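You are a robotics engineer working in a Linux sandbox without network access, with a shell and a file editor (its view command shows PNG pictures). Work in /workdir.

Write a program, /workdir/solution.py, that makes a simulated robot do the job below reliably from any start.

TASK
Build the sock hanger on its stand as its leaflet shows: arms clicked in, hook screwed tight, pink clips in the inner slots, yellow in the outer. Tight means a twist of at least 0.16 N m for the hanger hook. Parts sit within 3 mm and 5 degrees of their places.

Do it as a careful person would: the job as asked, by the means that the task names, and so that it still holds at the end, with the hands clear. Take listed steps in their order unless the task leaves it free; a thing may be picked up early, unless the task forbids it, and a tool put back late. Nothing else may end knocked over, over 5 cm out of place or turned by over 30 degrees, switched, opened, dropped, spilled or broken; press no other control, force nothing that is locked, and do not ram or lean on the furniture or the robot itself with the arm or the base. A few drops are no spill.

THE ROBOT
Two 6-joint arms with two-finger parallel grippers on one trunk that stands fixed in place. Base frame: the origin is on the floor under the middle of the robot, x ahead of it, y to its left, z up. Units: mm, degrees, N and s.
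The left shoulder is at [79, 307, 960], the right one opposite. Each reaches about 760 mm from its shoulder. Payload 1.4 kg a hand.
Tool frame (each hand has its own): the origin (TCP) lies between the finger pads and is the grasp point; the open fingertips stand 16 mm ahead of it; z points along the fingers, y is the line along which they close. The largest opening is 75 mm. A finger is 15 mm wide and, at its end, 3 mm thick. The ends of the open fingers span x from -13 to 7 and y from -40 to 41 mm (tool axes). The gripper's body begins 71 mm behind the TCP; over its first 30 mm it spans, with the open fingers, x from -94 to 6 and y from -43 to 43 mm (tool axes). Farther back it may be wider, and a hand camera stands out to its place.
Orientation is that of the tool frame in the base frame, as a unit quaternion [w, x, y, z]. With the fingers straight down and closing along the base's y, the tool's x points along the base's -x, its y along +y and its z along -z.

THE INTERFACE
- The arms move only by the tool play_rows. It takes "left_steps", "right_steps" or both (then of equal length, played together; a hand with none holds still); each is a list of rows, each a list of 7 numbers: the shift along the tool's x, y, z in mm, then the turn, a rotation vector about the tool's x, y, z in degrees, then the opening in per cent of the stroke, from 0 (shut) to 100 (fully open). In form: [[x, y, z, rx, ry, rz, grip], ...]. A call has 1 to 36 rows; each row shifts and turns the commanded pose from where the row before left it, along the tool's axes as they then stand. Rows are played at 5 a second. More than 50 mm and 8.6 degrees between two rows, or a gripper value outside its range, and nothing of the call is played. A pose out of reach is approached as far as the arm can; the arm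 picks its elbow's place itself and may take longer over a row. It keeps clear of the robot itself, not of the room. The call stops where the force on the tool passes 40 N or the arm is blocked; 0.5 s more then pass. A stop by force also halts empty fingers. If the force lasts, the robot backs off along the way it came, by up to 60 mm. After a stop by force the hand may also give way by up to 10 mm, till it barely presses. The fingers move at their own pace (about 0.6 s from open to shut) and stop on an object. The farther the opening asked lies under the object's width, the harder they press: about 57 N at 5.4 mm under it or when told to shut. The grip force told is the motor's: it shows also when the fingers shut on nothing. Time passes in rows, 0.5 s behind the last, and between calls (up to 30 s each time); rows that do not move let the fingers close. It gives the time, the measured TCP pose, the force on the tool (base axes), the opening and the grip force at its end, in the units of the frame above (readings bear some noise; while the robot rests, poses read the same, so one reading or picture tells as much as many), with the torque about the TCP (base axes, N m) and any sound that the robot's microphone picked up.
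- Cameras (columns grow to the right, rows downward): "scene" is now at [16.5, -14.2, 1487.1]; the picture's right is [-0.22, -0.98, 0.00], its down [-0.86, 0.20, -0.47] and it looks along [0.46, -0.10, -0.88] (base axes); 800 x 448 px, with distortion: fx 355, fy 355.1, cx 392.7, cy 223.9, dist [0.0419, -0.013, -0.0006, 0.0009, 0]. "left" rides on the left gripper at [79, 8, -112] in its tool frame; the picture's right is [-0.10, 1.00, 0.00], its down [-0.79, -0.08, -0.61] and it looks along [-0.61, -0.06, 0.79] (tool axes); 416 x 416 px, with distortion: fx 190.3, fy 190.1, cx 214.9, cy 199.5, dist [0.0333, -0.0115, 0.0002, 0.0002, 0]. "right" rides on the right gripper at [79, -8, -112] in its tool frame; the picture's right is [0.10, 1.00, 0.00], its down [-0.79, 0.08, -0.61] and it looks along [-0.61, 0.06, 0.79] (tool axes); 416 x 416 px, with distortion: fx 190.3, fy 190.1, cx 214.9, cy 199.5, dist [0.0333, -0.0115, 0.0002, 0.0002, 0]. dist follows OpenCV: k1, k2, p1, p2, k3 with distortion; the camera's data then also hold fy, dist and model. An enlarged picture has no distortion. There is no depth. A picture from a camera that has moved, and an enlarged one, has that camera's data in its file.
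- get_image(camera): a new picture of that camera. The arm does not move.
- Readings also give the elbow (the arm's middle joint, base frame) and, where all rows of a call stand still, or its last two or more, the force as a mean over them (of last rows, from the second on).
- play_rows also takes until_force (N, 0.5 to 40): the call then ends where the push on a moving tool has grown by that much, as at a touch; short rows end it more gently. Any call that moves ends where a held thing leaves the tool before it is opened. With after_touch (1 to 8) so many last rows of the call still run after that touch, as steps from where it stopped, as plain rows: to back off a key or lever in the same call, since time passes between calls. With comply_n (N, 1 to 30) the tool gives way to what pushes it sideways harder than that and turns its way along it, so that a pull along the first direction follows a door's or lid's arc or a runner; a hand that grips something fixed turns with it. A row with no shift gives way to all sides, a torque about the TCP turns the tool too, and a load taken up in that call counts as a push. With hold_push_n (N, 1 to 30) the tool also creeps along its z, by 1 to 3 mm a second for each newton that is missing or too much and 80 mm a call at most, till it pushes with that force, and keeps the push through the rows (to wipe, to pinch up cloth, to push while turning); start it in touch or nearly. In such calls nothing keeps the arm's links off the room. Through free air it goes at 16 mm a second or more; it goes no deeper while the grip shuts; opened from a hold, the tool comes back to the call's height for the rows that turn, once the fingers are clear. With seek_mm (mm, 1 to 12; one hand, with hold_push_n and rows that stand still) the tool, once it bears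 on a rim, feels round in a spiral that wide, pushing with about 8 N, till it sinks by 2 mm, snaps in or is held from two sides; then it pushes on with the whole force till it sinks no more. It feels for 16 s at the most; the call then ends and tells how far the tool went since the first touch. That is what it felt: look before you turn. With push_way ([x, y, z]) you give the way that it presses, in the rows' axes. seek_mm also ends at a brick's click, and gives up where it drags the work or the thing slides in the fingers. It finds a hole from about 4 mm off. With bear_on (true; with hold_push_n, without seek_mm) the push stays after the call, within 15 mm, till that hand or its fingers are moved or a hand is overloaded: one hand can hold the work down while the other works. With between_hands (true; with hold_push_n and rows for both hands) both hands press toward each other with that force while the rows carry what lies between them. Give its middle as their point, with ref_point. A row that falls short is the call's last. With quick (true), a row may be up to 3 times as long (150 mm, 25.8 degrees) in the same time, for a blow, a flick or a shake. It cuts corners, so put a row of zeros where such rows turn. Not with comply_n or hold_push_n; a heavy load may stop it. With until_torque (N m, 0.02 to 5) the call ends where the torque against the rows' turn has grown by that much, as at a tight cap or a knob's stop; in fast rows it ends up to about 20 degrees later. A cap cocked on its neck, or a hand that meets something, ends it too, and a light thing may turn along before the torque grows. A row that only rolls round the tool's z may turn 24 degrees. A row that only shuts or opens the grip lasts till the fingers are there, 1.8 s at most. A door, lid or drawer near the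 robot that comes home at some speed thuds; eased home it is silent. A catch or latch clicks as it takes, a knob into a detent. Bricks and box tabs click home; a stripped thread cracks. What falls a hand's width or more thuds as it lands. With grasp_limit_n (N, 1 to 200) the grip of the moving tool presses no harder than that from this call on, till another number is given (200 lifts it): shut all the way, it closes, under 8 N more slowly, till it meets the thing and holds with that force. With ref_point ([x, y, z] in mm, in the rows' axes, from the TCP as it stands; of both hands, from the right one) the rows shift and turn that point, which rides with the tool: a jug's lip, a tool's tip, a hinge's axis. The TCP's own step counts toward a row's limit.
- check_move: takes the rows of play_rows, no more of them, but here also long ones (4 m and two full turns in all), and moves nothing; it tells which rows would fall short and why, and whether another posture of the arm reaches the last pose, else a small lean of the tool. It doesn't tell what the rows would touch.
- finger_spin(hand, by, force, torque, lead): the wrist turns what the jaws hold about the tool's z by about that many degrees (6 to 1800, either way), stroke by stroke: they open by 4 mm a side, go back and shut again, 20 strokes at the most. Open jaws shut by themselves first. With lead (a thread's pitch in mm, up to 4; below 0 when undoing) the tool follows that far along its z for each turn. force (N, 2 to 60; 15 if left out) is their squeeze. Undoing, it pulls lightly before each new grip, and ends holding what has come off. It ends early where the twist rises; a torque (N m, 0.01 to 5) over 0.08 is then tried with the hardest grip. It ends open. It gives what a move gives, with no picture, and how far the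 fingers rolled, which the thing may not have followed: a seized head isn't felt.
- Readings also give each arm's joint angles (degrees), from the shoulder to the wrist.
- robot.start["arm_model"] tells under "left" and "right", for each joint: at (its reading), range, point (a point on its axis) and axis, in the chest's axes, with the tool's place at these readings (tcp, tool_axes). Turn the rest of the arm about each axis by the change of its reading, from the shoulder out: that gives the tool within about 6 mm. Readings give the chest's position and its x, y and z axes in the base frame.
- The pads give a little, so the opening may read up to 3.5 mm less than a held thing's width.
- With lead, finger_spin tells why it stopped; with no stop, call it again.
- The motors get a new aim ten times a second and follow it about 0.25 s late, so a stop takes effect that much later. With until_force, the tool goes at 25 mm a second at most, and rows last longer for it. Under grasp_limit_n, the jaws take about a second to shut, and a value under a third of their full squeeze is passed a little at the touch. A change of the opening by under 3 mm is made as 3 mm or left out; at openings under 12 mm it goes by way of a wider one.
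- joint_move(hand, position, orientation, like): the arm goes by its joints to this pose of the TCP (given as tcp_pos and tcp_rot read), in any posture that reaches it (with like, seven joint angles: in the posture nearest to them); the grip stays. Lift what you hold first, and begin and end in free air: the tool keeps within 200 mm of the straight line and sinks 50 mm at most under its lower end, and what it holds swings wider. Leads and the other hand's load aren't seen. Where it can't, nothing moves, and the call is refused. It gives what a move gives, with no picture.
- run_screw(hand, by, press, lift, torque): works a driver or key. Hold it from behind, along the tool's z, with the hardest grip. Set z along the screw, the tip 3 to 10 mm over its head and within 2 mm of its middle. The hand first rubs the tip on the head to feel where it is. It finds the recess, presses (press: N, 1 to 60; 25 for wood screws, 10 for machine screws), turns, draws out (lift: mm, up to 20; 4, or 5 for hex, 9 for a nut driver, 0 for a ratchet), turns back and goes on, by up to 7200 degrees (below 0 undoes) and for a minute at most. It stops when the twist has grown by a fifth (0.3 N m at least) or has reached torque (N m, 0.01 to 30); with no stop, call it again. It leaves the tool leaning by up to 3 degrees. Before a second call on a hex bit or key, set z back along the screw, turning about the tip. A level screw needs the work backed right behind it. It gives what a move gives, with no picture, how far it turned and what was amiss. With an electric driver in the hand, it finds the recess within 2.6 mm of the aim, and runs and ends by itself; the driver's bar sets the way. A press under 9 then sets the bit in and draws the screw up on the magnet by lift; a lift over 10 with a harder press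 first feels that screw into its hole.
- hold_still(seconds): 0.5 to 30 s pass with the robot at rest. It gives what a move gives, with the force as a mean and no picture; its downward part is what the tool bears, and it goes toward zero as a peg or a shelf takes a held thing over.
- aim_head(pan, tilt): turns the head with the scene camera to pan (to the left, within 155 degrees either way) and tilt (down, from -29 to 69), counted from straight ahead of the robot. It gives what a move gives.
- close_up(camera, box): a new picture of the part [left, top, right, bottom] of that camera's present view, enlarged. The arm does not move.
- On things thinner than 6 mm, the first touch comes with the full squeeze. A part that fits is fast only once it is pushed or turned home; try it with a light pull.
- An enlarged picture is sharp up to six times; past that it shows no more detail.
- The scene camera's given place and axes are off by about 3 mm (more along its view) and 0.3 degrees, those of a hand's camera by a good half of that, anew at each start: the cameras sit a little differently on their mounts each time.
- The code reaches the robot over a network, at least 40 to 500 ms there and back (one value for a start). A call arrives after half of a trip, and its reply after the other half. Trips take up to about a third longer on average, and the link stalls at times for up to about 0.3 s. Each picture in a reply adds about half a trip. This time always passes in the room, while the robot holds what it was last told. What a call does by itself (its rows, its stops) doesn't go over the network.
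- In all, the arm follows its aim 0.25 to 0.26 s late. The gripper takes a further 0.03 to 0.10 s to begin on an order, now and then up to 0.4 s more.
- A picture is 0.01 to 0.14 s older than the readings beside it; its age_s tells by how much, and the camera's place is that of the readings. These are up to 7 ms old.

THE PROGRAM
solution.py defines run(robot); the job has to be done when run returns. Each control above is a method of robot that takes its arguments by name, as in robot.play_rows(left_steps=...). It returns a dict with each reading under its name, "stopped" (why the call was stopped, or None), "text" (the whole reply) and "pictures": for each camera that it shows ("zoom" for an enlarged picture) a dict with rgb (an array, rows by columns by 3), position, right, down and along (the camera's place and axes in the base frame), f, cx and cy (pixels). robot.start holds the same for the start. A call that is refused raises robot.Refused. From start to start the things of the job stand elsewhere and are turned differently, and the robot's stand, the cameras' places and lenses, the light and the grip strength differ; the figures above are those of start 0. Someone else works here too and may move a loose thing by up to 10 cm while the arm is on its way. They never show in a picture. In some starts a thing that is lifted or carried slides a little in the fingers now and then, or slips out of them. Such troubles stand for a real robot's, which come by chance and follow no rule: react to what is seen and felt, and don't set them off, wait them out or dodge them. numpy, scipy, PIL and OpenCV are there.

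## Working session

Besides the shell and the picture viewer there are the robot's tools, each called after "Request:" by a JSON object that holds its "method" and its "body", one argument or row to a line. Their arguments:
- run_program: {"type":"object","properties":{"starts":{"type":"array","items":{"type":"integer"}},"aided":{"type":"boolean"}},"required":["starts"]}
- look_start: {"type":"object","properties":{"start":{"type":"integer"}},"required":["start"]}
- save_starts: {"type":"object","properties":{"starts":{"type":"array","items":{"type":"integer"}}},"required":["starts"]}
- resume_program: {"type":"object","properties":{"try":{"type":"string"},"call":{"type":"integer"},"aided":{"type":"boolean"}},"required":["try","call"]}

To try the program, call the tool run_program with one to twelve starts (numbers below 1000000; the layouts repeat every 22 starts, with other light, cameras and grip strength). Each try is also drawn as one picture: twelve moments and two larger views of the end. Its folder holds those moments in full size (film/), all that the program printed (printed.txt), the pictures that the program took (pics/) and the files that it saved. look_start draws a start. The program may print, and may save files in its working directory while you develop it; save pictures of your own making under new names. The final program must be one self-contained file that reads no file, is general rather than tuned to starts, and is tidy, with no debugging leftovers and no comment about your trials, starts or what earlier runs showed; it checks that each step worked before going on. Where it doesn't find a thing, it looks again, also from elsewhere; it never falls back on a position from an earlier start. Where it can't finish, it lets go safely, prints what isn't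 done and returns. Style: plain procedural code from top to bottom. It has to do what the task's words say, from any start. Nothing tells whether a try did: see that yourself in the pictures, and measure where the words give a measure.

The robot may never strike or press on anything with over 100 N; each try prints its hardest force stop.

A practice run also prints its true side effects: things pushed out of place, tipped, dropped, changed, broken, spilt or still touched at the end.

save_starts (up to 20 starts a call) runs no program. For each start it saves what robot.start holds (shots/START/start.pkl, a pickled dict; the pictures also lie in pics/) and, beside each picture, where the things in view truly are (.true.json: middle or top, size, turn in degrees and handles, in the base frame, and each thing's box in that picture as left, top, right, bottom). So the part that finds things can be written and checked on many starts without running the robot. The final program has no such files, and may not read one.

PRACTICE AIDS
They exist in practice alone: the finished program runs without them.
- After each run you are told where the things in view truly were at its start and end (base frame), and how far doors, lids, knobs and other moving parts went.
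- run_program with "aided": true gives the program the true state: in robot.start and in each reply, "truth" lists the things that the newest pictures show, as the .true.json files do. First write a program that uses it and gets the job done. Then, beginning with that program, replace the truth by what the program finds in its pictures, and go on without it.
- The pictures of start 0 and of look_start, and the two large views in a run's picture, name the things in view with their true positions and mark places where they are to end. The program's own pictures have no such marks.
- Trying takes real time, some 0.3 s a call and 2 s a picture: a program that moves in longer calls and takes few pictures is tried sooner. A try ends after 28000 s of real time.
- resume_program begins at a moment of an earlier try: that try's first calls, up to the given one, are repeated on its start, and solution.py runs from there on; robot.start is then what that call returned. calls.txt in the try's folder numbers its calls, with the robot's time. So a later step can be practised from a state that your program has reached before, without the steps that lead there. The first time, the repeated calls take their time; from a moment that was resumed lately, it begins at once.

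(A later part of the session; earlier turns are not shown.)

```bash
cd /workdir; cat src/50_start.py src/55_world.py src/60_survey.py
```

```text
# ---------------------------------------------------------------- getting ready

def rest_pose(hand):
    return tool_pose((250, 480 * SIDE[hand], 1010), 10 * SIDE[hand], 10)


def overhead(picture, height, cell):
    """The scene picture redrawn as a plan of the level at this height; rows run along x."""
    x, y = np.meshgrid(np.arange(150, 850, cell), np.arange(-520, 520, cell), indexing="ij")
    spots = pixels(picture, apply(inv(now["scene"]), np.c_[x.ravel(), y.ravel(), np.full(x.size, height)]))
    spots = spots.reshape(*x.shape, 2).astype(np.float32)
    return cv2.remap(picture["rgb"], spots[..., 0], spots[..., 1], cv2.INTER_LINEAR), np.dstack([x, y])


def find_hub(picture):
    plan, places = overhead(picture, HUB_TOP, 2.0)
    x, y = np.meshgrid(np.arange(-22, 23) * 2.0, np.arange(-22, 23) * 2.0, indexing="ij")
    scores = []
    for yaw in range(0, 60, 10):
        angle, radius = np.radians(wrap(np.degrees(np.arctan2(y, x)) - yaw, 60)), np.hypot(x, y)
        face = (radius < 38) & ~((abs(radius * np.cos(angle) - 24) < 9.3) & (abs(radius * np.sin(angle)) < 6.4))
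        scores.append(cv2.matchTemplate(plan.min(2).astype(np.float32), cv2.GaussianBlur(face.astype(np.float32), (0, 0), 1),
                                        cv2.TM_CCOEFF_NORMED))
    scores, shape = np.array(scores), joined(HUB, STAND)
    for _ in range(4):
        k, i, j = np.unravel_index(scores.argmax(), scores.shape)
        scores[:, max(0, i - 15):i + 15, max(0, j - 15):j + 15] = -1
        view = inv(now["scene"]) @ spin(10 * k, (*places[i + 22, j + 22], HUB_TOP))
        fit = search(close_up("scene", apply(view, shape[0][:, :3])), shape, [view, view @ spin(5), view @ spin(-5)], 10,
                     give=(10, 10, 0.01, 0.01, 0.01, 6))
        hub = now["scene"] @ fit["view"]
        if fit["share"] > 0.55:
            way = hub[:3, 3] - now["scene"][:3, 3]
            return spin(bearing(hub[:3, 0]), hub[:3, 3] + way * (HUB_TOP - hub[2, 3]) / way[2])
    raise Trouble("the hub was not found")


def find_mount(hand):
    """Finds where the hand's camera sits from its picture of the open fingertips against the wall."""
    given = now["mount"][hand]
    for heading, tilt in ((0, 55), (-25, 62), (-10, 30)):
        move(hand, tool_pose((330, 480 * SIDE[hand], 1030), heading * SIDE[hand], tilt), rest=2)
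        shape = fingertip_shape(opening(hand))
        picture = close_up(hand, apply(inv(given), shape[0][:, :3]), 12)
        fit = search(picture, shape, [pose((0, 0, d)) @ inv(given) for d in (-6, -3, 0, 3, 6)], 6,
                     give=(4, 4, 4, 0.05, 0.05, 0.05), grain=0.6)
        if fit["share"] > 0.8:
            now["mount"][hand] = pose(inv(fit["view"])[:3, 3], given[:3, :3])
            return


def sight_hub(hand, reach, shape, cover=()):
    """Fits the hub in the hand's camera, where it may be off by reach (mm)."""
    view = inv(eye_of(hand)) @ now["hub"]
    picture = close_up(hand, apply(view, shape[0][:, :3]), 4 + reach * now["lens"][hand]["f"] / view[2, 3])
    give = np.array([1, 1, 1, 0.4, 0.4, 0.4]) * min(reach, 10)
    return search(picture, shape, [view], reach, own_fingers(hand) + list(cover), give)


def learn_arm(hand):
    """Views the hub from several postures to learn how the arm truly stands."""
    hub, shape = now["hub"][:3, 3], joined(HUB, STAND)
    outward = bearing(hub - shoulder(hand))
    for around, back, height, swing, tilt in ((0, 130, 130, 0, 20), (0, 70, 90, 25, 30), (25, 150, 90, 45, 0), (50, 100, 110, -10, 10),
                                              (-20, 90, 90, -20, 45), (-25, 160, 80, -45, -5), (-50, 110, 110, 5, 20)):
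        way = outward + around
        target = tool_pose(hub + rot((0, 0, way)) @ (-back, 0, height), way + swing, tilt)
        while reserve(hand, target) < 8:
            target = pose(rot((0, 0, outward)) @ (-10, 0, 0)) @ target
        move(hand, target, rest=2)
        for reach in ((45, 4) if len(now["sights"][hand]) < 1 else (15,) if len(now["sights"][hand]) < 3 else (8,)):
            fit = sight_hub(hand, reach, shape)
            if fit["share"] > 0.65:
                learn_from(hand, fit)
    if len(now["sights"][hand]) < 4:
        raise Trouble("the %s hand's camera does not make out the hub" % hand)
    move(hand, rest_pose(hand))


def get_ready(robot):
    start = robot.start
    now.update(robot=robot, reply=start, lens=start["pictures"], width={h: 75 for h in HANDS}, sights={h: [] for h in HANDS},
               errors={h: USUAL_ERRORS for h in HANDS}, slack={h: np.zeros(6) for h in HANDS},
               twist=0.0, tight=0, moves=0, nudges=0, built={}, things=[], shunned=[], holding=None,
               mount={h: inv(read_pose(start, h)) @ camera_pose(start["pictures"][h]) for h in HANDS})
    for hand in HANDS:
        find_mount(hand)
        move(hand, rest_pose(hand))
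    now["reply"] = robot.aim_head(pan=0, tilt=55)
    picture = robot.get_image(camera="scene")["pictures"]["scene"]
    now["scene"], now["overview"] = camera_pose(picture), picture
    now["hub"] = find_hub(picture)
    u, v = pixels(picture, inv(now["scene"])[:3] @ now["hub"][:, 3])[0].astype(int)
    now["white"] = np.percentile(picture["rgb"][v - 10:v + 11, u - 10:u + 11], 85, axis=(0, 1)).astype(np.float32)
    for hand in HANDS:
        learn_arm(hand)



# ---------------------------------------------------------------- what stands where
# A thing or a stop is a dict: kind, frame and site ("table", "hole", "pocket", "stud" or "slot").
# On the hanger it also has a name, and local: its frame in the hub's frame.

SLOT_RADIUS = dict(pink=76, yellow=125)
CELL, CORNER, MARGINS = 2.0, np.array([-100.0, -760.0]), (2, 6, 12, 20)


def among(thing, things):
    return any(thing is other for other in things)


def hanger():
    return now["hub"] @ spin(now["twist"])


def on_hanger(kind, k, yaw=0):
    """The k-th place for a kind of part, with the part turned there by yaw."""
    site, place = dict(arm=("pocket", (0, 0, 0)), hook=("stud", (0, 0, 17.3))).get(kind) or ("slot", (SLOT_RADIUS[kind], 0, 9))
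    local = spin(60 * k) @ spin(yaw, place)
    return dict(kind=kind, site=site, name=(kind, k), local=local, frame=hanger() @ local)


def frame_of(thing):
    return hanger() @ thing["local"] if "local" in thing else thing["frame"]


def points_of(thing):
    return apply(frame_of(thing), KIT[thing["kind"]]["bulk"])


def hanger_points():
    hung = list(now["built"].values()) + [thing for thing in now["things"] if "local" in thing]
    return np.vstack([apply(hanger(), HUB_POINTS)] + [points_of(thing) for thing in hung])


def reliefs(*without, more=()):
    """Maps of how high things stand, with every thing widened by each of the margins."""
    things = [dict(kind="block", frame=now["block"]), *now["things"], *now["built"].values(), *more]
    points = np.vstack([now["clutter"], apply(hanger(), HUB_POINTS)]
                       + [points_of(thing) for thing in things if not among(thing, without)])
    points = points[np.argsort(points[:, 2])]
    relief = np.full((560, 760), TABLE, np.float32)
    relief[cells(points)] = points[:, 2].clip(TABLE)
    relief[:105, 200:560] = 1400
    return np.array([cv2.dilate(relief, disc(int(margin / CELL))) for margin in MARGINS])


def cells(points):
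    index = ((points[..., :2] - CORNER) / CELL).astype(int)
    return index[..., 0].clip(0, 559), index[..., 1].clip(0, 759)


@functools.lru_cache(None)
def hand_points(width):
    """Points on the hand's skin, those of the fingertips first, and how many these are."""
    parts = hand_parts(width)
    tips = np.vstack([skin(corners[:8], 4.5) for corners in parts[:2]])
    others = np.vstack([skin(corners, gap) for corners, gap in zip(parts, (11, 11, 14, 28, 11, 14))])
    return np.vstack([tips, others[others[:, 2] < -11]]).astype(np.float32), len(tips)


def room(hand, tools, width, maps, load=()):
    """For each pose: 0 if the hand or its load touches something, up to 3 if all is well clear."""
    points, tips = hand_points(round(width))
    points = np.vstack([points, np.reshape(load, (-1, 3))]).astype(np.float32)
    points = points @ tools[:, :3, :3].transpose(0, 2, 1).astype(np.float32) + tools[:, None, :3, 3].astype(np.float32)
    q = np.radians(joints_for(hand, tools))
    swing, pitch = -SIDE[hand] * q[:, 0], q[:, 1:4].sum(1) - np.pi
    ahead = np.c_[np.cos(swing) * np.cos(pitch), np.sin(swing) * np.cos(pitch), -np.sin(pitch)]
    wrist = (tools @ inv(FLANGE))[:, :3, 3]
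    points = np.concatenate([points, np.stack([wrist + ahead * d - 35 * UP for d in (40, 70, 100)], 1)], 1)
    where_, height = cells(points), points[..., 2]
    gaps = [height - relief[where_] for relief in maps]
    above_table = height[:, tips:].min(1) - TABLE
    return np.sum([(gaps[k][:, :tips].min(1) > -2.5) & (gaps[k + 1][:, tips:].min(1) > MARGINS[k + 1] - 3)
                   & (above_table > 5) for k in range(3)], axis=0)


def effort(hand, tools, width, maps, lift=20, side=None):
    """How awkward each pose is, with the way there from above and from the side; infinite where it cannot be had.

    Poses near one that has failed count as awkward."""
    ways = [tools] if side is None else [tools, pose(side) @ tools]
    spare = np.min([reserve(hand, way) for way in ways + [raised(ways[-1], lift)]], axis=0)
    rows, cost = np.flatnonzero(spare > 3), np.full(len(tools), np.inf)
    if len(rows):
        space = np.min([room(hand, way[rows], width, maps) for way in ways], axis=0)
        cost[rows] = (np.maximum(0, 25 - spare[rows]) / 11) ** 2 + np.array([np.inf, 4, 1, 0])[space]
    for tool in (tool for other, tool in now["shunned"] if other == hand):
        cost += 6 * (np.linalg.norm(tools[:, :3, 3] - tool[:3, 3], axis=1) < 15) * ((tools[:, :3, :3] * tool[:3, :3]).sum((1, 2)) > 2.9)
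    return cost


def easiest(tools, width, maps, extra=0):
    """The hand and the index of the least awkward of some poses."""
    cost = np.array([effort(hand, tools, width, maps) + extra for hand in HANDS])
    if cost.min() == np.inf:
        raise Trouble("no hand has room there")
    return HANDS[cost.min(1).argmin()], cost.min(0).argmin()


def from_hub(points):
    return np.linalg.norm(points[..., :2] - now["hub"][:2, 3], axis=-1)


def on_ground(points):
    """Which points are over the part of the table that belongs to the kit."""
    x, y, _ = apply(inv(now["table"]), points).T
    return (x > -300) & (x < 200) & (y > -290) & (y < 380)


def built_shape():
    """The hub with the roots of its arms, in the hub's frame."""
    root = ARM[0][ARM[0][:, 0] < 62], ARM[1]
    return joined(HUB, *[placed(root, spin(60 * k)) for kind, k in now["built"] if kind == "arm"])


def around(frame, *without):
    """The solids of what may hide a frame: hub, hook, block and the parts near it."""
    near = [thing for thing in now["things"] + list(now["built"].values()) if not among(thing, without)
            and (thing["site"] == "stud" or np.linalg.norm(points_of(thing)[::9] - frame[:3, 3], axis=1).min() < 45)]
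    shapes = [placed(KIT[thing["kind"]]["shape"], frame_of(thing)) for thing in near]
    return joined(placed(BLOCK, now["block"]), placed(HUB, hanger()), *shapes)[1]


# ---------------------------------------------------------------- finding the things on the table

def panorama():
    """One sharp picture of the table, put together from nine enlarged ones."""
    lens = now["lens"]["scene"]
    whole = dict(f=4 * lens["f"], cx=1120.0, cy=460.0, rgb=np.zeros((1240, 2240, 3), np.uint8))
    for u, v in itertools.product((-192, 0, 192), (-64, 40, 144)):
        u, v = int(u + lens["cx"]), int(v + lens["cy"])
        tile = now["robot"].close_up(camera="scene", box=[u - 100, v - 56, u + 100, v + 56])["pictures"]["zoom"]
        spots = np.indices((20, 10)).T.reshape(-1, 2) * 40 + 20
        same = pixels(now["overview"], rays(tile, spots)).astype(int)
        gain = np.median((now["overview"]["rgb"][same[:, 1], same[:, 0]] + 1.0) / (tile["rgb"][spots[:, 1], spots[:, 0]] + 1.0), 0)
        k = whole["f"] / tile["f"]
        fit_in = np.array([[k, 0, whole["cx"] - k * tile["cx"]], [0, k, whole["cy"] - k * tile["cy"]]])
        cv2.warpAffine((tile["rgb"] * gain).clip(0, 255).astype(np.uint8), fit_in, (2240, 1240), whole["rgb"],
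                       borderMode=cv2.BORDER_TRANSPARENT)
    return whole


def ramp(value, low, high):
    return np.clip((value - low) / (high - low), 0, 1)


def tints(rgb):
    """For each colour of the kit, how plainly each pixel has it."""
    hue, rich, bright = cv2.split(cv2.cvtColor(rgb.astype(np.float32) / now["white"], cv2.COLOR_RGB2HSV))
    plain = ramp(rich * bright, 0.07, 0.14) * ramp(rich, 0.25, 0.4)
    return dict(arm=plain * ramp(abs(hue - 186), 30, 18), pink=plain * ramp(abs(hue - 332), 28, 18),
                yellow=plain * ramp(abs(hue - 50), 13, 9), wood=plain * ramp(abs(hue - 25), 20, 14),
                hook=ramp(bright, 0.45, 0.65) * ramp(rich, 0.3, 0.2))


def shrunk(picture, times):
    return dict(f=picture["f"] / times, cx=(picture["cx"] + 0.5) / times - 0.5, cy=(picture["cy"] + 0.5) / times - 0.5,
                rgb=cv2.resize(picture["rgb"], None, fx=1 / times, fy=1 / times, interpolation=cv2.INTER_AREA))


def cropped(picture, points, margin):
    spots = pixels(picture, apply(inv(now["scene"]), points))
    (u0, v0), (u1, v1) = np.maximum(spots.min(0) - margin, 0).astype(int), (spots.max(0) + margin).astype(int)
    return dict(f=picture["f"], cx=picture["cx"] - u0, cy=picture["cy"] - v0, rgb=picture["rgb"][v0:v1, u0:u1])


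def stamp(picture, points, grow=0):
    """Marks where points of the base frame show in a scene picture."""
    mark = np.zeros(picture["rgb"].shape[:2], np.float32)
    u, v = np.round(pixels(picture, apply(inv(now["scene"]), points))).astype(int).T
    mark[v.clip(0, mark.shape[0] - 1), u.clip(0, mark.shape[1] - 1)] = 1
    return cv2.dilate(mark, np.ones((2 * grow + 1,) * 2))


def best_matches(small, tint, spot, bulk, rests, reach, step):
    """Lays a thing's outline, at each rest and turn, over the colour near a spot; the best come first."""
    matches, to_camera = [], inv(now["scene"])
    n = reach + int(np.ptp(bulk, axis=0).max() / 2) + 8
    u0, v0 = np.array(spot, int)
    patch = np.pad(tint, n)[v0:v0 + 2 * n + 1, u0:u0 + 2 * n + 1]
    for k, rest in enumerate(rests):
        points = apply(rest, bulk)
        level = TABLE + points[:, 2].mean()
        here = on_level(small, now["scene"], [spot], level)[0]
        for yaw in range(0, 360, step):
            ground = spin(yaw, (*here[:2], TABLE))
            spots = np.round(pixels(small, apply(to_camera @ ground, points))).astype(int)
            corner = spots.min(0) - 4
            inside = np.zeros(np.ptp(spots, axis=0)[::-1] + 9, np.float32)
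            inside[spots[:, 1] - corner[1], spots[:, 0] - corner[0]] = 1
            around = cv2.dilate(inside, np.ones((7, 7))) - inside
            merit = cv2.matchTemplate(patch, inside / inside.sum() - around / around.sum(), cv2.TM_CCORR)
            middle = np.array([u0, v0]) - n - corner
            v, u = np.indices(merit.shape)
            merit[np.hypot(u + middle[0], v + middle[1]) > reach] = -1
            v, u = np.unravel_index(merit.argmax(), merit.shape)
            there = on_level(small, now["scene"], [spot + middle + (u, v)], level)[0]
            matches.append((merit.max(), k, pose(there - here) @ ground))
    return sorted(matches, key=lambda match: -match[0])


def disc(radius):
    return cv2.getStructuringElement(cv2.MORPH_ELLIPSE, (2 * radius + 1,) * 2)


def standing_out(tint, blur):
    return cv2.GaussianBlur(tint, (0, 0), blur) - 1.3 * cv2.GaussianBlur(tint, (0, 0), 3 * blur)


def best_fit(picture, kind, matches, step):
    """Tries the good matches, one for each rest and rough turn, on the sharp picture's edges."""
    tried, best = [], (0, 0.0, None)
    for merit, k, ground in matches:
        yaw = bearing(ground[:3, 0])
        if merit > max(0.3, matches[0][0] - 0.15) and all(k != j or abs(wrap(yaw - other)) > 2.5 * step for j, other in tried):
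            tried.append((k, yaw))
            shape = placed(KIT[kind]["shape"], KIT[kind]["rests"][k])
            fit = search(cropped(picture, apply(ground, shape[0][:, :3]), 30), shape,
                         [inv(now["scene"]) @ ground @ spin(step * d) for d in (0, -0.4, 0.4)], 4, give=(5, 5, 0.01, 0.7, 0.7, 5))
            best = max(best, (fit["share"] + 0.3 * merit, fit["share"], now["scene"] @ fit["view"] @ KIT[kind]["rests"][k]),
                       key=lambda entry: entry[0])
            if len(tried) > 9 or best[1] < 0.35 and len(tried) > 3:
                break
    return best[1:]


def find_lying(picture, small, tint, area, kind, wanted):
    """The frames of up to so many things of a kind that lie in an area, wherever its colour stands out."""
    bulk, rests = KIT[kind]["bulk"], KIT[kind]["rests"]
    blur, reach, step = dict(arm=(4, 32, 8), hook=(5, 14, 15), block=(16, 70, 4)).get(kind, (3, 22, 10))
    seeds, found, misses = standing_out(tint, blur) * area, [], 0
    while len(found) < wanted and misses < 15 and seeds.max() > 0.12:
        seed = np.array(np.unravel_index(seeds.argmax(), seeds.shape)[::-1])
        _, k, ground = best_matches(small, tint, seed, bulk, rests[:2], reach, step)[0]
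        spot = pixels(small, apply(inv(now["scene"]) @ ground @ rests[k], KIT[kind]["middle"]))[0]
        spot = np.round(spot).clip(0, np.array(tint.shape[::-1]) - 1)
        share, frame = best_fit(picture, kind, best_matches(small, tint, spot, bulk, rests, 9, step), step)
        if share > 0.6:
            found.append(frame)
            tint = tint * (1 - stamp(small, apply(frame, bulk), 2))
            seeds = np.minimum(seeds, standing_out(tint, blur))
        else:
            misses += 1
            cv2.circle(seeds, tuple(map(int, seed)), reach // 2 + 6, 0, -1)
    return found


def find_standing(small, tint, block, unseen):
    """Which clips stand in which holes of the block: the choice that best explains the colours."""
    bulk = KIT["pink"]["bulk"]
    frames = sorted((block @ hole for hole in HOLES), key=lambda f: -size(f[:3, 3] - now["scene"][:3, 3]))
    marks = np.array([stamp(small, apply(f, bulk[bulk[:, 2] > -50])) > 0 for f in frames])
    area = marks.any(0) & (unseen == 0)
    seen, marks = np.c_[tint["pink"][area], tint["yellow"][area]], marks[:, area]
    looks, kinds = {None: (0, 0), "pink": (1, 0), "yellow": (0, 1)}, [None] * len(frames)

    def misfit(choice):
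        drawn = np.zeros_like(seen)
        for mark, kind in zip(marks, choice):
            drawn[mark & bool(kind)] = looks[kind]
        return ((drawn - seen) ** 2).sum()

    for i in list(range(len(frames)))[::-1] * 3:
        kinds[i] = min(looks, key=lambda kind: misfit(kinds[:i] + [kind] + kinds[i + 1:]))
    return [dict(kind=kind, frame=frame, site="hole") for kind, frame in zip(kinds, frames) if kind]


def find_leaflet(small, white, places):
    """Where the leaflet shows, and its frame: it is the large white patch nearest to the hub."""
    large = cv2.morphologyEx(cv2.morphologyEx((white > 0.5).astype(np.uint8), cv2.MORPH_CLOSE, disc(5)), cv2.MORPH_OPEN, disc(14))
    away = np.linalg.norm(places - now["hub"][:3, 3], axis=2)
    labels = cv2.connectedComponents(large * (away < 450))[1]
    if not labels.any():
        raise Trouble("the leaflet was not found")
    patch = labels == labels.flat[np.where(labels > 0, away, np.inf).argmin()]
    hull = cv2.convexHull(cv2.findNonZero(patch.astype(np.uint8)))[:, 0]
    corners = places[hull[:, 1], hull[:, 0]]
    runs = np.roll(corners, -1, 0) - corners
    i = np.argmax([np.cross(run, UP) @ unit(corner + run / 2 - now["hub"][:3, 3]) for corner, run in zip(corners, runs)])
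    foot = spin(bearing(-runs[i]), corners[i] + runs[i] / 2)
    views = [inv(now["scene"]) @ foot @ spin(turn) @ pose((x, 0, 0)) for x in range(-105, 106, 15) for turn in (-4, -2, 0, 2, 4)]
    fit = search(small, LEAFLET, views, 8, give=(10, 10, 0.01, 0.01, 0.01, 3))
    print("   leaflet", round(fit["share"], 2), fit["count"], between(foot, now["scene"] @ fit["view"]))
    return cv2.fillConvexPoly(large * 0, hull, 1), now["scene"] @ fit["view"]


def check_hanger(picture):
    """Notes the hanger's twist, and forgets the parts that are no longer seen on it."""
    def fit(shape, frames, cover, give):
        return search(cropped(picture, apply(frames[0], shape[0][:, :3]), 60), shape, [inv(now["scene"]) @ f for f in frames], 2,
                      [part @ now["scene"] for part in cover], give)

    whole = joined(HUB, *[placed(ARM, thing["local"]) for thing in now["built"].values() if thing["kind"] == "arm"])
    hub = fit(whole, [now["hub"] @ spin(turn) for turn in np.arange(-9, 8, 1.5)], (), (1, 1, 0.1, 0.5, 0.5, 2))
    if hub["share"] < 0.45:
        raise Trouble("the hanger is not seen on its stand")
    now["twist"] = between(now["hub"], now["scene"] @ hub["view"])[5]
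    for thing in [thing for thing in now["things"] if "local" in thing] + list(now["built"].values()):
        frames = [frame_of(thing) @ spin(turn) for turn in (range(0, 360, 15) if thing["kind"] == "hook" else (0,))]
        seen = fit(KIT[thing["kind"]]["shape"], frames, around(frames[0], thing), (1.5, 1.5, 1, 1, 1, 3))
        print("   check", thing["name"], round(seen["share"], 2), seen["count"], between(frames[0], now["scene"] @ seen["view"]))
        if seen["share"] < 0.4:
            now["built"].pop(thing["name"], None)
            now["things"] = [other for other in now["things"] if other is not thing]
        elif thing["kind"] == "hook":
            thing["local"] = thing["local"] @ spin(bearing((inv(frames[0]) @ now["scene"] @ seen["view"])[:3, 0]))


def survey():
    """Looks over the table anew: what is in its place, where the other parts are and what else is in the way."""
    for hand in HANDS:
        park(hand)
    picture = panorama()
    if now["built"]:
        check_hanger(picture)
    small = shrunk(picture, 3)
    tint = tints(small["rgb"])
    height, width = tint["arm"].shape
    places = on_level(small, now["scene"], np.indices((width, height)).T.reshape(-1, 2), TABLE).reshape(height, width, 3)
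    hanger = stamp(small, hanger_points(), 2)
    leaflet, easel = find_leaflet(small, tint["hook"] * (1 - hanger), places)
    wall = apply(easel @ LEAFLET_FACE, np.stack(np.meshgrid(np.arange(-216, 217, 4), np.arange(0, 305, 4), [0]), -1).reshape(-1, 3))
    now["table"] = max((now["hub"] @ spin(30 + 60 * k) for k in range(6)), key=lambda frame: frame[:3, 0] @ easel[:3, 1])
    area = (np.linalg.norm(places - now["hub"][:3, 3], axis=2) < 560) * (places[..., 0] > 130)
    blocks = find_lying(picture, small, (tint["wood"] + tint["pink"] + tint["yellow"]) * (1 - hanger), area, "block", 1)
    if not blocks:
        raise Trouble("the block of clips was not found")
    now["block"], things = blocks[0], find_standing(small, tint, blocks[0], hanger)
    things += [thing for thing in now["things"] if "local" in thing]
    known = np.maximum(hanger, stamp(small, np.vstack([hanger_points()] + [points_of(thing) for thing in things]), 2))
    for kind, count in COUNTS.items():
        missing = count - sum(thing["kind"] == kind for thing in things + list(now["built"].values()))
        frames = find_lying(picture, small, tint[kind] * (1 - known), area * (1 - leaflet), kind, missing)
        things += [dict(kind=kind, frame=frame, site="table") for frame in frames]
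    known = np.maximum(known, stamp(small, apply(now["block"], KIT["block"]["bulk"]), 3))
    v, u = np.nonzero(cv2.morphologyEx(tint["wood"] * (1 - known) * (1 - leaflet) * area, cv2.MORPH_OPEN, disc(1)) > 0.5)
    now["things"], now["clutter"] = things, np.vstack([wall, on_level(small, now["scene"], np.c_[u, v], TABLE + 15)])
```

```bash
cd /workdir; cat src/70_plan.py src/75_carry.py
```

```text
# ---------------------------------------------------------------- choosing hand, grip and way

HOP = 7.0
ROLLS = (0, 3, -3, 5, -5, 7, -7, 9, -9)


def slot_way(stop):
    """The direction in which a slot is open."""
    return (hanger() @ spin(60 * stop["name"][1]))[:3, :3] @ (0, -1, 0)


def way_out(stop, maps):
    """The shift that takes a part out of its slot or from under the hanger; None where it can be lifted straight."""
    points = points_of(stop)
    if stop["site"] == "slot":
        return slot_way(stop) * 28 + 5 * UP
    if stop["site"] == "table" and (maps[2][cells(points[from_hub(points) < 155])] > HUB_TOP).any():
        nearest = (points[from_hub(points).argmin()] - now["hub"][:3, 3]) * (1, 1, 0)
        return unit(nearest) * 158 - nearest + UP * min(25, HUB_TOP - 6 - points[:, 2].max())


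def gape(stop):
    """How wide the fingers come apart for a part at a stop."""
    return 50 if stop["kind"] == "hook" and lean(frame_of(stop)) > 45 else KIT[stop["kind"]]["wide"]


def rolling(tools):
    """How awkward it is that one finger stands lower than the other."""
    return (tools[..., 2, 1] / 0.4) ** 2


def efforts(stop, maps, picking):
    """For each hand and grip, how awkward it is to hold a part at a stop."""
    kit, frame = KIT[stop["kind"]], frame_of(stop)
    tools = frame @ kit["grips"]
    usable = kit["fine"] & (rolling(tools) < 2.4) & (tools[..., 2, 2] < (-0.62 if stop["site"] == "stud" else -0.49))
    if stop["site"] == "pocket":
        usable &= (TILTS >= -10) & (TILTS <= 55)
    lift, side = dict(slot=75, hole=90).get(stop["site"], 20), way_out(stop, maps)
    width = gape(stop) if picking or stop["site"] != "pocket" else 20
    cost = np.full((2, *usable.shape), np.inf)
    for i, hand in enumerate(HANDS):
        cost[i][usable] = effort(hand, tools[usable], width, maps, lift, side)
        for turn in (-20, -40, -60) if stop["site"] == "stud" else ():
            cost[i][usable] = np.maximum(cost[i][usable], effort(hand, frame @ spin(turn) @ kit["grips"][usable], width, maps))
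    return cost + rolling(tools) + stop.get("strain", 0) + 4 * (side is not None and stop["site"] == "table")


def tipped(cost):
    """Efforts for setting the hook down on a slant, from which it drops upright."""
    padded = np.pad(cost, ((0, 0), (0, 0), (6, 6)), constant_values=np.inf)
    return np.array([padded[..., 6 + k:6 + k + cost.shape[2]] + (k / 3) ** 2 for k in range(-6, 7)])


def slanting(stop):
    return stop["kind"] == "hook" and stop["site"] == "table" and lean(stop["frame"]) < 10


def free_spots(maps):
    """Some spots of the bare table, clear of the hanger."""
    grid = np.stack(np.meshgrid(np.arange(240, 700, 20), np.arange(-400, 420, 20), [TABLE]), -1).reshape(-1, 3)
    grid = grid[(from_hub(grid) > 175) & np.all([on_ground(grid + (*step, 0)) for step in circle(45, 8)], axis=0)]
    free = cv2.distanceTransform((maps[0] <= TABLE).astype(np.uint8), cv2.DIST_L2, 3)[cells(grid)] * CELL
    free, spots = np.minimum(free, 90) - grid[:, 0] / 25, []
    while len(spots) < 12 and free.max() > 8:
        spots.append(grid[free.argmax()])
        free[np.linalg.norm(grid - spots[-1], axis=1) < 55] = 0
    return spots


def bare(points, maps):
    return on_ground(points).all() and maps[2][cells(points)].max() <= TABLE


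def way_stops(kind, things, maps):
    """Stops where one of the things can be set down, to be taken anew with another grip or hand."""
    stops = []
    if kind in SLOT_RADIUS:
        taken = list(now["built"]) + [thing.get("name") for thing in now["things"]]
        stops += [on_hanger(kind, k, yaw) for k in range(6) if (kind, k) not in taken for yaw in range(0, 360, 20)]
    if any(thing["site"] == "table" for thing in things):
        rests = KIT[kind]["rests"][1:2] if kind == "arm" else KIT[kind]["rests"]
        frames = [spin(yaw, spot) @ rest for spot in free_spots(maps) for rest in rests for yaw in range(0, 360, 20)]
        stops += [dict(kind=kind, site="table", frame=frame) for frame in frames if bare(apply(frame, KIT[kind]["points"]), maps)]
    return stops


def askew(stop, roll):
    """A pocket entered with the arm rolled a little, which its play allows and which gains reach."""
    local = stop["local"] @ pose((0, 0, -9), (roll, 0, 0)) @ pose((0, 0, 9))
    return dict(stop, local=local, frame=hanger() @ local, strain=abs(roll) * 0.7)


def open_goals(kind):
    """The free places for a kind of part; each is a list of stops that are all equally right.

    As in the leaflet, three arms go into every other pocket first."""
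    free = [k for k in range(COUNTS[kind]) if (kind, k) not in now["built"]]
    if kind == "arm" and 3 < len(free) < 6:
        free = [k for k in free if ("arm", (k + 2) % 6) in now["built"] or ("arm", (k + 4) % 6) in now["built"]]
    if kind == "arm":
        return [[askew(on_hanger(kind, k), roll) for roll in ROLLS] for k in free]
    return [[on_hanger(kind, k, yaw) for yaw in range(0, 360, 20 if kind == "hook" else 180)] for k in free]


def routes(things, urgent=(), aside=()):
    """For each free place, the first move on the easiest way there; the most awkward place comes first.

    A way has up to two stops between. With aside (arms still to come), it begins with one that these leave free.
    A move is the place's name, the thing, the hand, the grip, the stop and the slant at which to let go there."""
    kind, habit = things[0]["kind"], ((abs(TILTS) - 25) / 45) ** 2 + 0.5 * (TILTS < 0)
    picks = np.array([efforts(thing, reliefs(thing), True) + habit for thing in things])
    haste = np.reshape([20 * among(thing, urgent) for thing in things], (-1, 1, 1, 1))
    maps, moves, stops = reliefs(*things[:len(things) == 1]), [], None
    for goal in open_goals(kind):
        ends = np.array([efforts(stop, maps, False) for stop in goal])
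        options, onward, name = goal, ends, goal[0]["name"]
        if aside or (picks + ends.min(0) - haste).min() > HOP - haste.max():
            if stops is None:
                later = reliefs(*things[:len(things) == 1], more=aside)
                stops = way_stops(kind, things, later)
                takes = np.array([efforts(stop, later, True) for stop in stops]).reshape(-1, *ends.shape[1:])
                leaves = np.array([tipped(c).min(0) if slanting(stop) else c for stop, c in zip(stops, takes)]).reshape(takes.shape)
            for _ in range(2):
                worth = HOP + (takes + habit + onward.min(0)).min((1, 2, 3))
                options = goal + [dict(stop, bound=name) for stop in stops]
                onward = np.concatenate([ends, leaves + worth[:, None, None, None]])
            onward[:len(goal)] += np.inf if aside else 0
        total = picks + onward.min(0)
        i, *grip = np.unravel_index((total - haste).argmin(), total.shape)
        stop = options[onward[(slice(None), *grip)].argmin()]
        slant = 5 * (tipped(efforts(stop, later, True))[(slice(None), *grip)].argmin() - 6) if slanting(stop) else 0
        urge = total.min() * (-1 if aside else 1) + 1000 * (things[i].get("bound") == name)
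        if total.min() < np.inf:
            moves.append((urge, name, things[i], HANDS[grip[0]], KIT[kind]["grips"][grip[1], grip[2]], stop, slant))
        now["log"] = now.get("log", []) + [round(float(total.min()), 1)]
    return [move_[1:] for move_ in sorted(moves, key=lambda move_: -move_[0])]


def hindered(things, arms):
    """The things that get harder to take once these arms stand."""
    return [thing for thing in things if arms and
            efforts(thing, reliefs(thing, more=arms), True).min() > efforts(thing, reliefs(thing), True).min() + 2.5]


def grounded(kind, frame, height=0):
    return raised(frame, TABLE + height - apply(frame, KIT[kind]["bulk"])[:, 2].min())


def fetch_move(thing):
    """The easiest way to lay a part down handier with an odd grip: cost, hand, grip and the frame in which to let go.

    An arm that is let go nearly upright rolls onto its feet; one on its back is first laid on its side."""
    kind, odd, maps = thing["kind"], KIT[thing["kind"]].get("odd", np.empty((0, 4, 4))), reliefs(thing)
    later = reliefs(thing, more=arms_to_come())
    rolls = (0, 12, -12, 24, -24) + (80, -80, 100, -100) * (lean(thing["frame"]) > 135) if kind == "arm" else (0,)
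    stops = [(stop["frame"], efforts(stop, later, True).min() + 2 * HOP * (lean(stop["frame"]) > 45))
             for stop in way_stops(kind, [thing], later) if stop["site"] == "table"]
    frames = np.array([grounded(kind, frame @ pose(turn=(roll, 0, 0)), 3) for frame, _ in stops for roll in rolls]).reshape(-1, 4, 4)
    landing = np.array([handy + min((roll / 15) ** 2, abs(roll) / 6) for _, handy in stops for roll in rolls])
    odd = odd[(thing["frame"] @ odd)[:, 2, 2] < -0.3]
    best, tools = (np.inf,), thing["frame"] @ odd
    for hand in HANDS:
        picks = effort(hand, tools, ODD_WIDE, maps, 20, way_out(thing, maps)) + rolling(tools) + (2 * odd[:, 1, 1] * odd[:, 2, 1]) ** 2
        for i in np.flatnonzero(picks < np.inf):
            ends = frames @ odd[i]
            total = picks[i] + landing + rolling(ends) + 2 * ends[:, 2, 2]
            rows = np.argsort(total + 100 * ((reserve(hand, ends) < 15) | (ends[:, 2, 2] > -0.3)))[:30]
            for row, cost in zip(rows, total[rows] + effort(hand, ends[rows], ODD_WIDE, maps)):
                best = min(best, (cost, hand, odd[i], frames[row]), key=lambda move_: move_[0])
    return best


def stranded():
    """The parts on the table that no usual grip takes on to their places."""
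    return [thing for thing in now["things"] if thing["site"] == "table" and
            (efforts(thing, reliefs(thing), True).min() > 8 or thing["kind"] == "arm" and lean(thing["frame"]) > 30)]


def arms_to_come():
    return [on_hanger("arm", k) for k in range(6) if ("arm", k) not in now["built"]]


def choose(kind):
    """The next move of a kind of part. What an arm of the hanger would shut in is used or put aside before."""
    things = [thing for thing in now["things"] if thing["kind"] == kind]
    if not things:
        raise Trouble("no further %s part was found" % kind)
    coming = arms_to_come()
    urgent = hindered([thing for thing in now["things"] if thing["site"] == "table" and "bound" not in thing], coming)
    moves = routes([thing for thing in things if thing["site"] == "slot"][:1] or things, urgent)
    if not moves:
        raise Trouble("no way was found to bring a %s part to its place" % kind)
    for name, thing, *rest in moves:
        if not hindered([other for other in urgent if other is not thing], [on_hanger(*name)]):
            return thing, *rest
    for thing in hindered([other for other in urgent if other is not moves[0][1]], [on_hanger(*moves[0][0])]):
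        for move_ in routes([thing], aside=coming):
            return move_[1:]
    return moves[0][1:]


# ---------------------------------------------------------------- taking and carrying
# now["holding"] tells the hand, the kind of part, the openings that suit the grip and, as "held", the part's frame in the tool's.

def load_of(hand):
    holding = now["holding"]
    return apply(holding["held"], KIT[holding["kind"]]["points"]) if holding and holding["hand"] == hand else ()


def travel(hand, target):
    """Up, across at the lowest height that is well clear, and down to the target."""
    start, maps, errors = where(hand), reliefs(), now["errors"][hand]
    base, width, load = footing(hand, errors), max(opening(hand), now["width"][hand]), load_of(hand)

    def hoisted(tool, height):
        q = joints_for(hand, inv(base) @ raised(tool, max(0, height - tool[2, 3])), 509)
        return q.clip(JOINT_LOW + 2 + errors[:6], JOINT_HIGH - 2 + errors[:6])

    def crowding(path):
        return np.array([1000, 20, 4, 0])[room(hand, path, width, maps, load)].sum()

    up, down, paths, climb = [start], [target], [], 0
    for height in np.arange(min(start[2, 3], target[2, 3]), 1070, 20):
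        ends = np.array([hoisted(start, height), hoisted(target, height)])
        across = np.array([base @ links(hand, q)[-1] for q in np.linspace(*ends, int(np.ptp(ends, axis=0).max() / 2.5) + 2)])
        if height > start[2, 3]:
            up, climb = up + [across[0]], climb + crowding(across[:1])
        if height > target[2, 3]:
            down, climb = [across[-1]] + down, climb + crowding(across[-1:])
        cost = crowding(raised(across, -12)) / 2
        paths.append((climb + cost + height / 20, up[::-2][::-1], across[::-2][::-1], down[::-2][::-1]))
        if cost == 0:
            break
    for leg in min(paths, key=lambda path: path[0])[1:]:
        if size(between(where(hand), leg[-1])) > 2 and not move(hand, *leg):
            raise Trouble("the %s hand met something on its way" % hand)


def parked(hand):
    return size(where(hand)[:3, 3] - rest_pose(hand)[:3, 3]) < 40


def park(hand):
    if not parked(hand):
        travel(hand, rest_pose(hand))


def approach(hand, target, width):
    """Takes the other hand out of the way and this one, opened so wide, to the target."""
    park(HANDS[hand == "left"])
    now["width"][hand] = width
    travel(hand, target)


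def focus_of(kind, hand, frame):
    """Of an arm, only the stretch near the fingers is looked at."""
    x = np.clip(apply(inv(frame) @ where(hand), (0, 0, 12))[0], 27, 100)
    return column(oblong(max(15, x - 60), min(136, x + 63), -12, 9), -10, 9) if kind == "arm" else None


def colour_of(fit):
    """Whether a fitted clip is pink or yellow."""
    rgb = fit["picture"]["rgb"]
    points = apply(fit["view"], KIT["pink"]["points"])
    u, v = np.round(pixels(fit["picture"], points[~hidden(points, np.zeros(3), fit["cover"], 1.0)])).astype(int).T
    shades = (rgb[v.clip(0, len(rgb) - 1), u.clip(0, len(rgb) - 1)] + 1.0) / now["white"]
    red, green, blue = np.median(shades[np.argsort(shades.min(1) / shades[:, 0])[:len(shades) // 2 + 1]], axis=0)
    return "yellow" if green - blue > 0.15 * red else "pink"


def find(hand, thing, frame, reach):
    """Where the hand's camera sees a thing that should be within reach (mm) of a frame."""
    kind, upright = thing["kind"], thing["site"] in ("hole", "slot")
    pivot = apply(frame, KIT[kind]["spot"])
    turns = (0,) if reach < 5 or upright else (0, -4, 4) if kind == "arm" else (0, -10, 10)
    fit = sight(hand, KIT[kind]["shape"], [swung(frame, pivot, turn) for turn in turns], reach,
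                (4, 4, 1, 1, 1, 0.2) if upright else (4, 4, 3, 2, 2, 4), around(frame, thing), focus_of(kind, hand, frame))
    if fit["share"] < 0.55 or kind in SLOT_RADIUS and colour_of(fit) != kind:
        raise Trouble("the %s part is not where it was seen" % kind)
    return fit["frame"]


def grips_part(hand, thick):
    return thick[0] < opening(hand) < thick[1]


def in_hand():
    """Sees anew how the held part sits in the fingers; if it seems to have slid, it is sought more widely."""
    hand, kind, held, thick = (now["holding"][key] for key in ("hand", "kind", "held", "thick"))
    if not grips_part(hand, thick):
        raise Trouble("the %s part has slipped" % kind)
    pad, fits = where(hand) @ pose((0, 0, 12)), []
    give = np.array([1, 1, 1, 1, 1, 0.1 if kind in SLOT_RADIUS else 1.5])
    slides = [(0, turn, 0) for turn in range(-27, 28, 3)] + [held[:3, 0] * turn for turn in range(-45, 46, 9) if thick == ODD_THICK]
    for turns, reach in (([(0, 0, 0)], 3), (slides, 7)):
        guesses = [pad @ pose(turn=turn) @ pose((0, 0, -12)) @ held for turn in turns]
        fits.append(sight(hand, KIT[kind]["shape"], guesses, reach, give * (1 + reach / 4), around(where(hand) @ held),
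                          focus_of(kind, hand, where(hand) @ held)))
        if fits[0]["share"] > 0.7:
            break
    fit = fits[-1] if fits[-1]["share"] > fits[0]["share"] + 0.08 else fits[0]
    if fit["share"] < 0.45:
        raise Trouble("the %s part is not seen in the fingers" % kind)
    now["holding"]["held"] = inv(where(hand)) @ fit["frame"]


def held_solids():
    holding = now["holding"]
    return placed(KIT[holding["kind"]]["shape"], where(holding["hand"]) @ holding["held"])[1]


def over_table(tool, width, level):
    """The pose, lifted if need be so that the fingertips stay clear of the table's level."""
    return backed(tool, max(0, level + 1.5 - apply(tool, hand_points(width)[0])[:, 2].min()) / size(tool[:2, 1]))


def pick(thing, hand, grip, width, thick):
    """Takes a thing, guided by the hand's camera, and lifts it clear."""
    kind, frame = thing["kind"], frame_of(thing)
    approach(hand, backed(frame @ grip, 35), width)
    frame = find(hand, thing, frame, 12)
    for height in (12, 0):
        level = apply(frame, KIT[kind]["bulk"])[:, 2].min() if thing["site"] == "table" else TABLE
        tool = over_table(frame @ grip, width, level)
        if not move(hand, backed(tool, height), pace=10):
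            raise Trouble("the fingers met something beside the %s part" % kind)
        frame = find(hand, thing, frame, 3) if height else frame
    settle(hand, tool, 0.8, 3)
    set_width(hand, 0)
    shift = way_out(thing, reliefs(thing))
    steps = [raised(tool, 20), raised(tool, 40)] if shift is None else [raised(tool, shift[2]), pose(shift) @ tool]
    if not (grips_part(hand, thick) and all(move(hand, step, pace=8, rest=0) for step in steps)):
        raise Trouble("the fingers did not get the %s part" % kind)
    now["things"] = [it for it in now["things"] if it is not thing]
    now["holding"] = dict(hand=hand, kind=kind, held=inv(tool) @ frame, thick=thick)
    in_hand()


def unload(hand):
    """Eases off until the tool no longer presses down."""
    for _ in range(6):
        if force(hand)[2] < 4:
            break
        play(hand, [np.r_[where(hand)[2, :3] * force(hand)[2] / 4, 0, 0, 0]] * 3)


def release(hand, width, height=35):
    """Opens the fingers and lifts the hand straight off."""
    set_width(hand, width)
    now["holding"] = None
    move(hand, backed(where(hand), height), pace=12)


def lay_down(hand):
    """Lays what the hand holds, as flat as it can, on a free spot of the table."""
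    maps, load = reliefs(), load_of(hand)
    bulk = np.vstack([load, hand_points(30)[0]])
    tools = [tool_pose(spot, heading, tilt) for spot in free_spots(maps)[:5] for heading in range(-90, 91, 30) for tilt in range(-30, 61, 5)]
    tools = np.array([raised(tool, TABLE + 2 - apply(tool, bulk)[:, 2].min()) for tool in tools])
    cost = [apply(tool, load.mean(0))[2] + 100 * (not bare(apply(tool, load), maps)) for tool in tools]
    tool = tools[(cost + effort(hand, tools, 64, maps)).argmin()]
    travel(hand, raised(tool, 30))
    move(hand, tool, pace=6)
    unload(hand)
    release(hand, opening(hand) + 20)


def free_hands():
    """Sets down what is held and takes both hands out of the way."""
    for hand in HANDS:
        if not parked(hand):
            unload(hand)
            if now["holding"] and now["holding"]["hand"] == hand and opening(hand) > 2.5:
                lay_down(hand)
            else:
                release(hand, now["width"][hand] or opening(hand) + 20, 25)
            park(hand)
```

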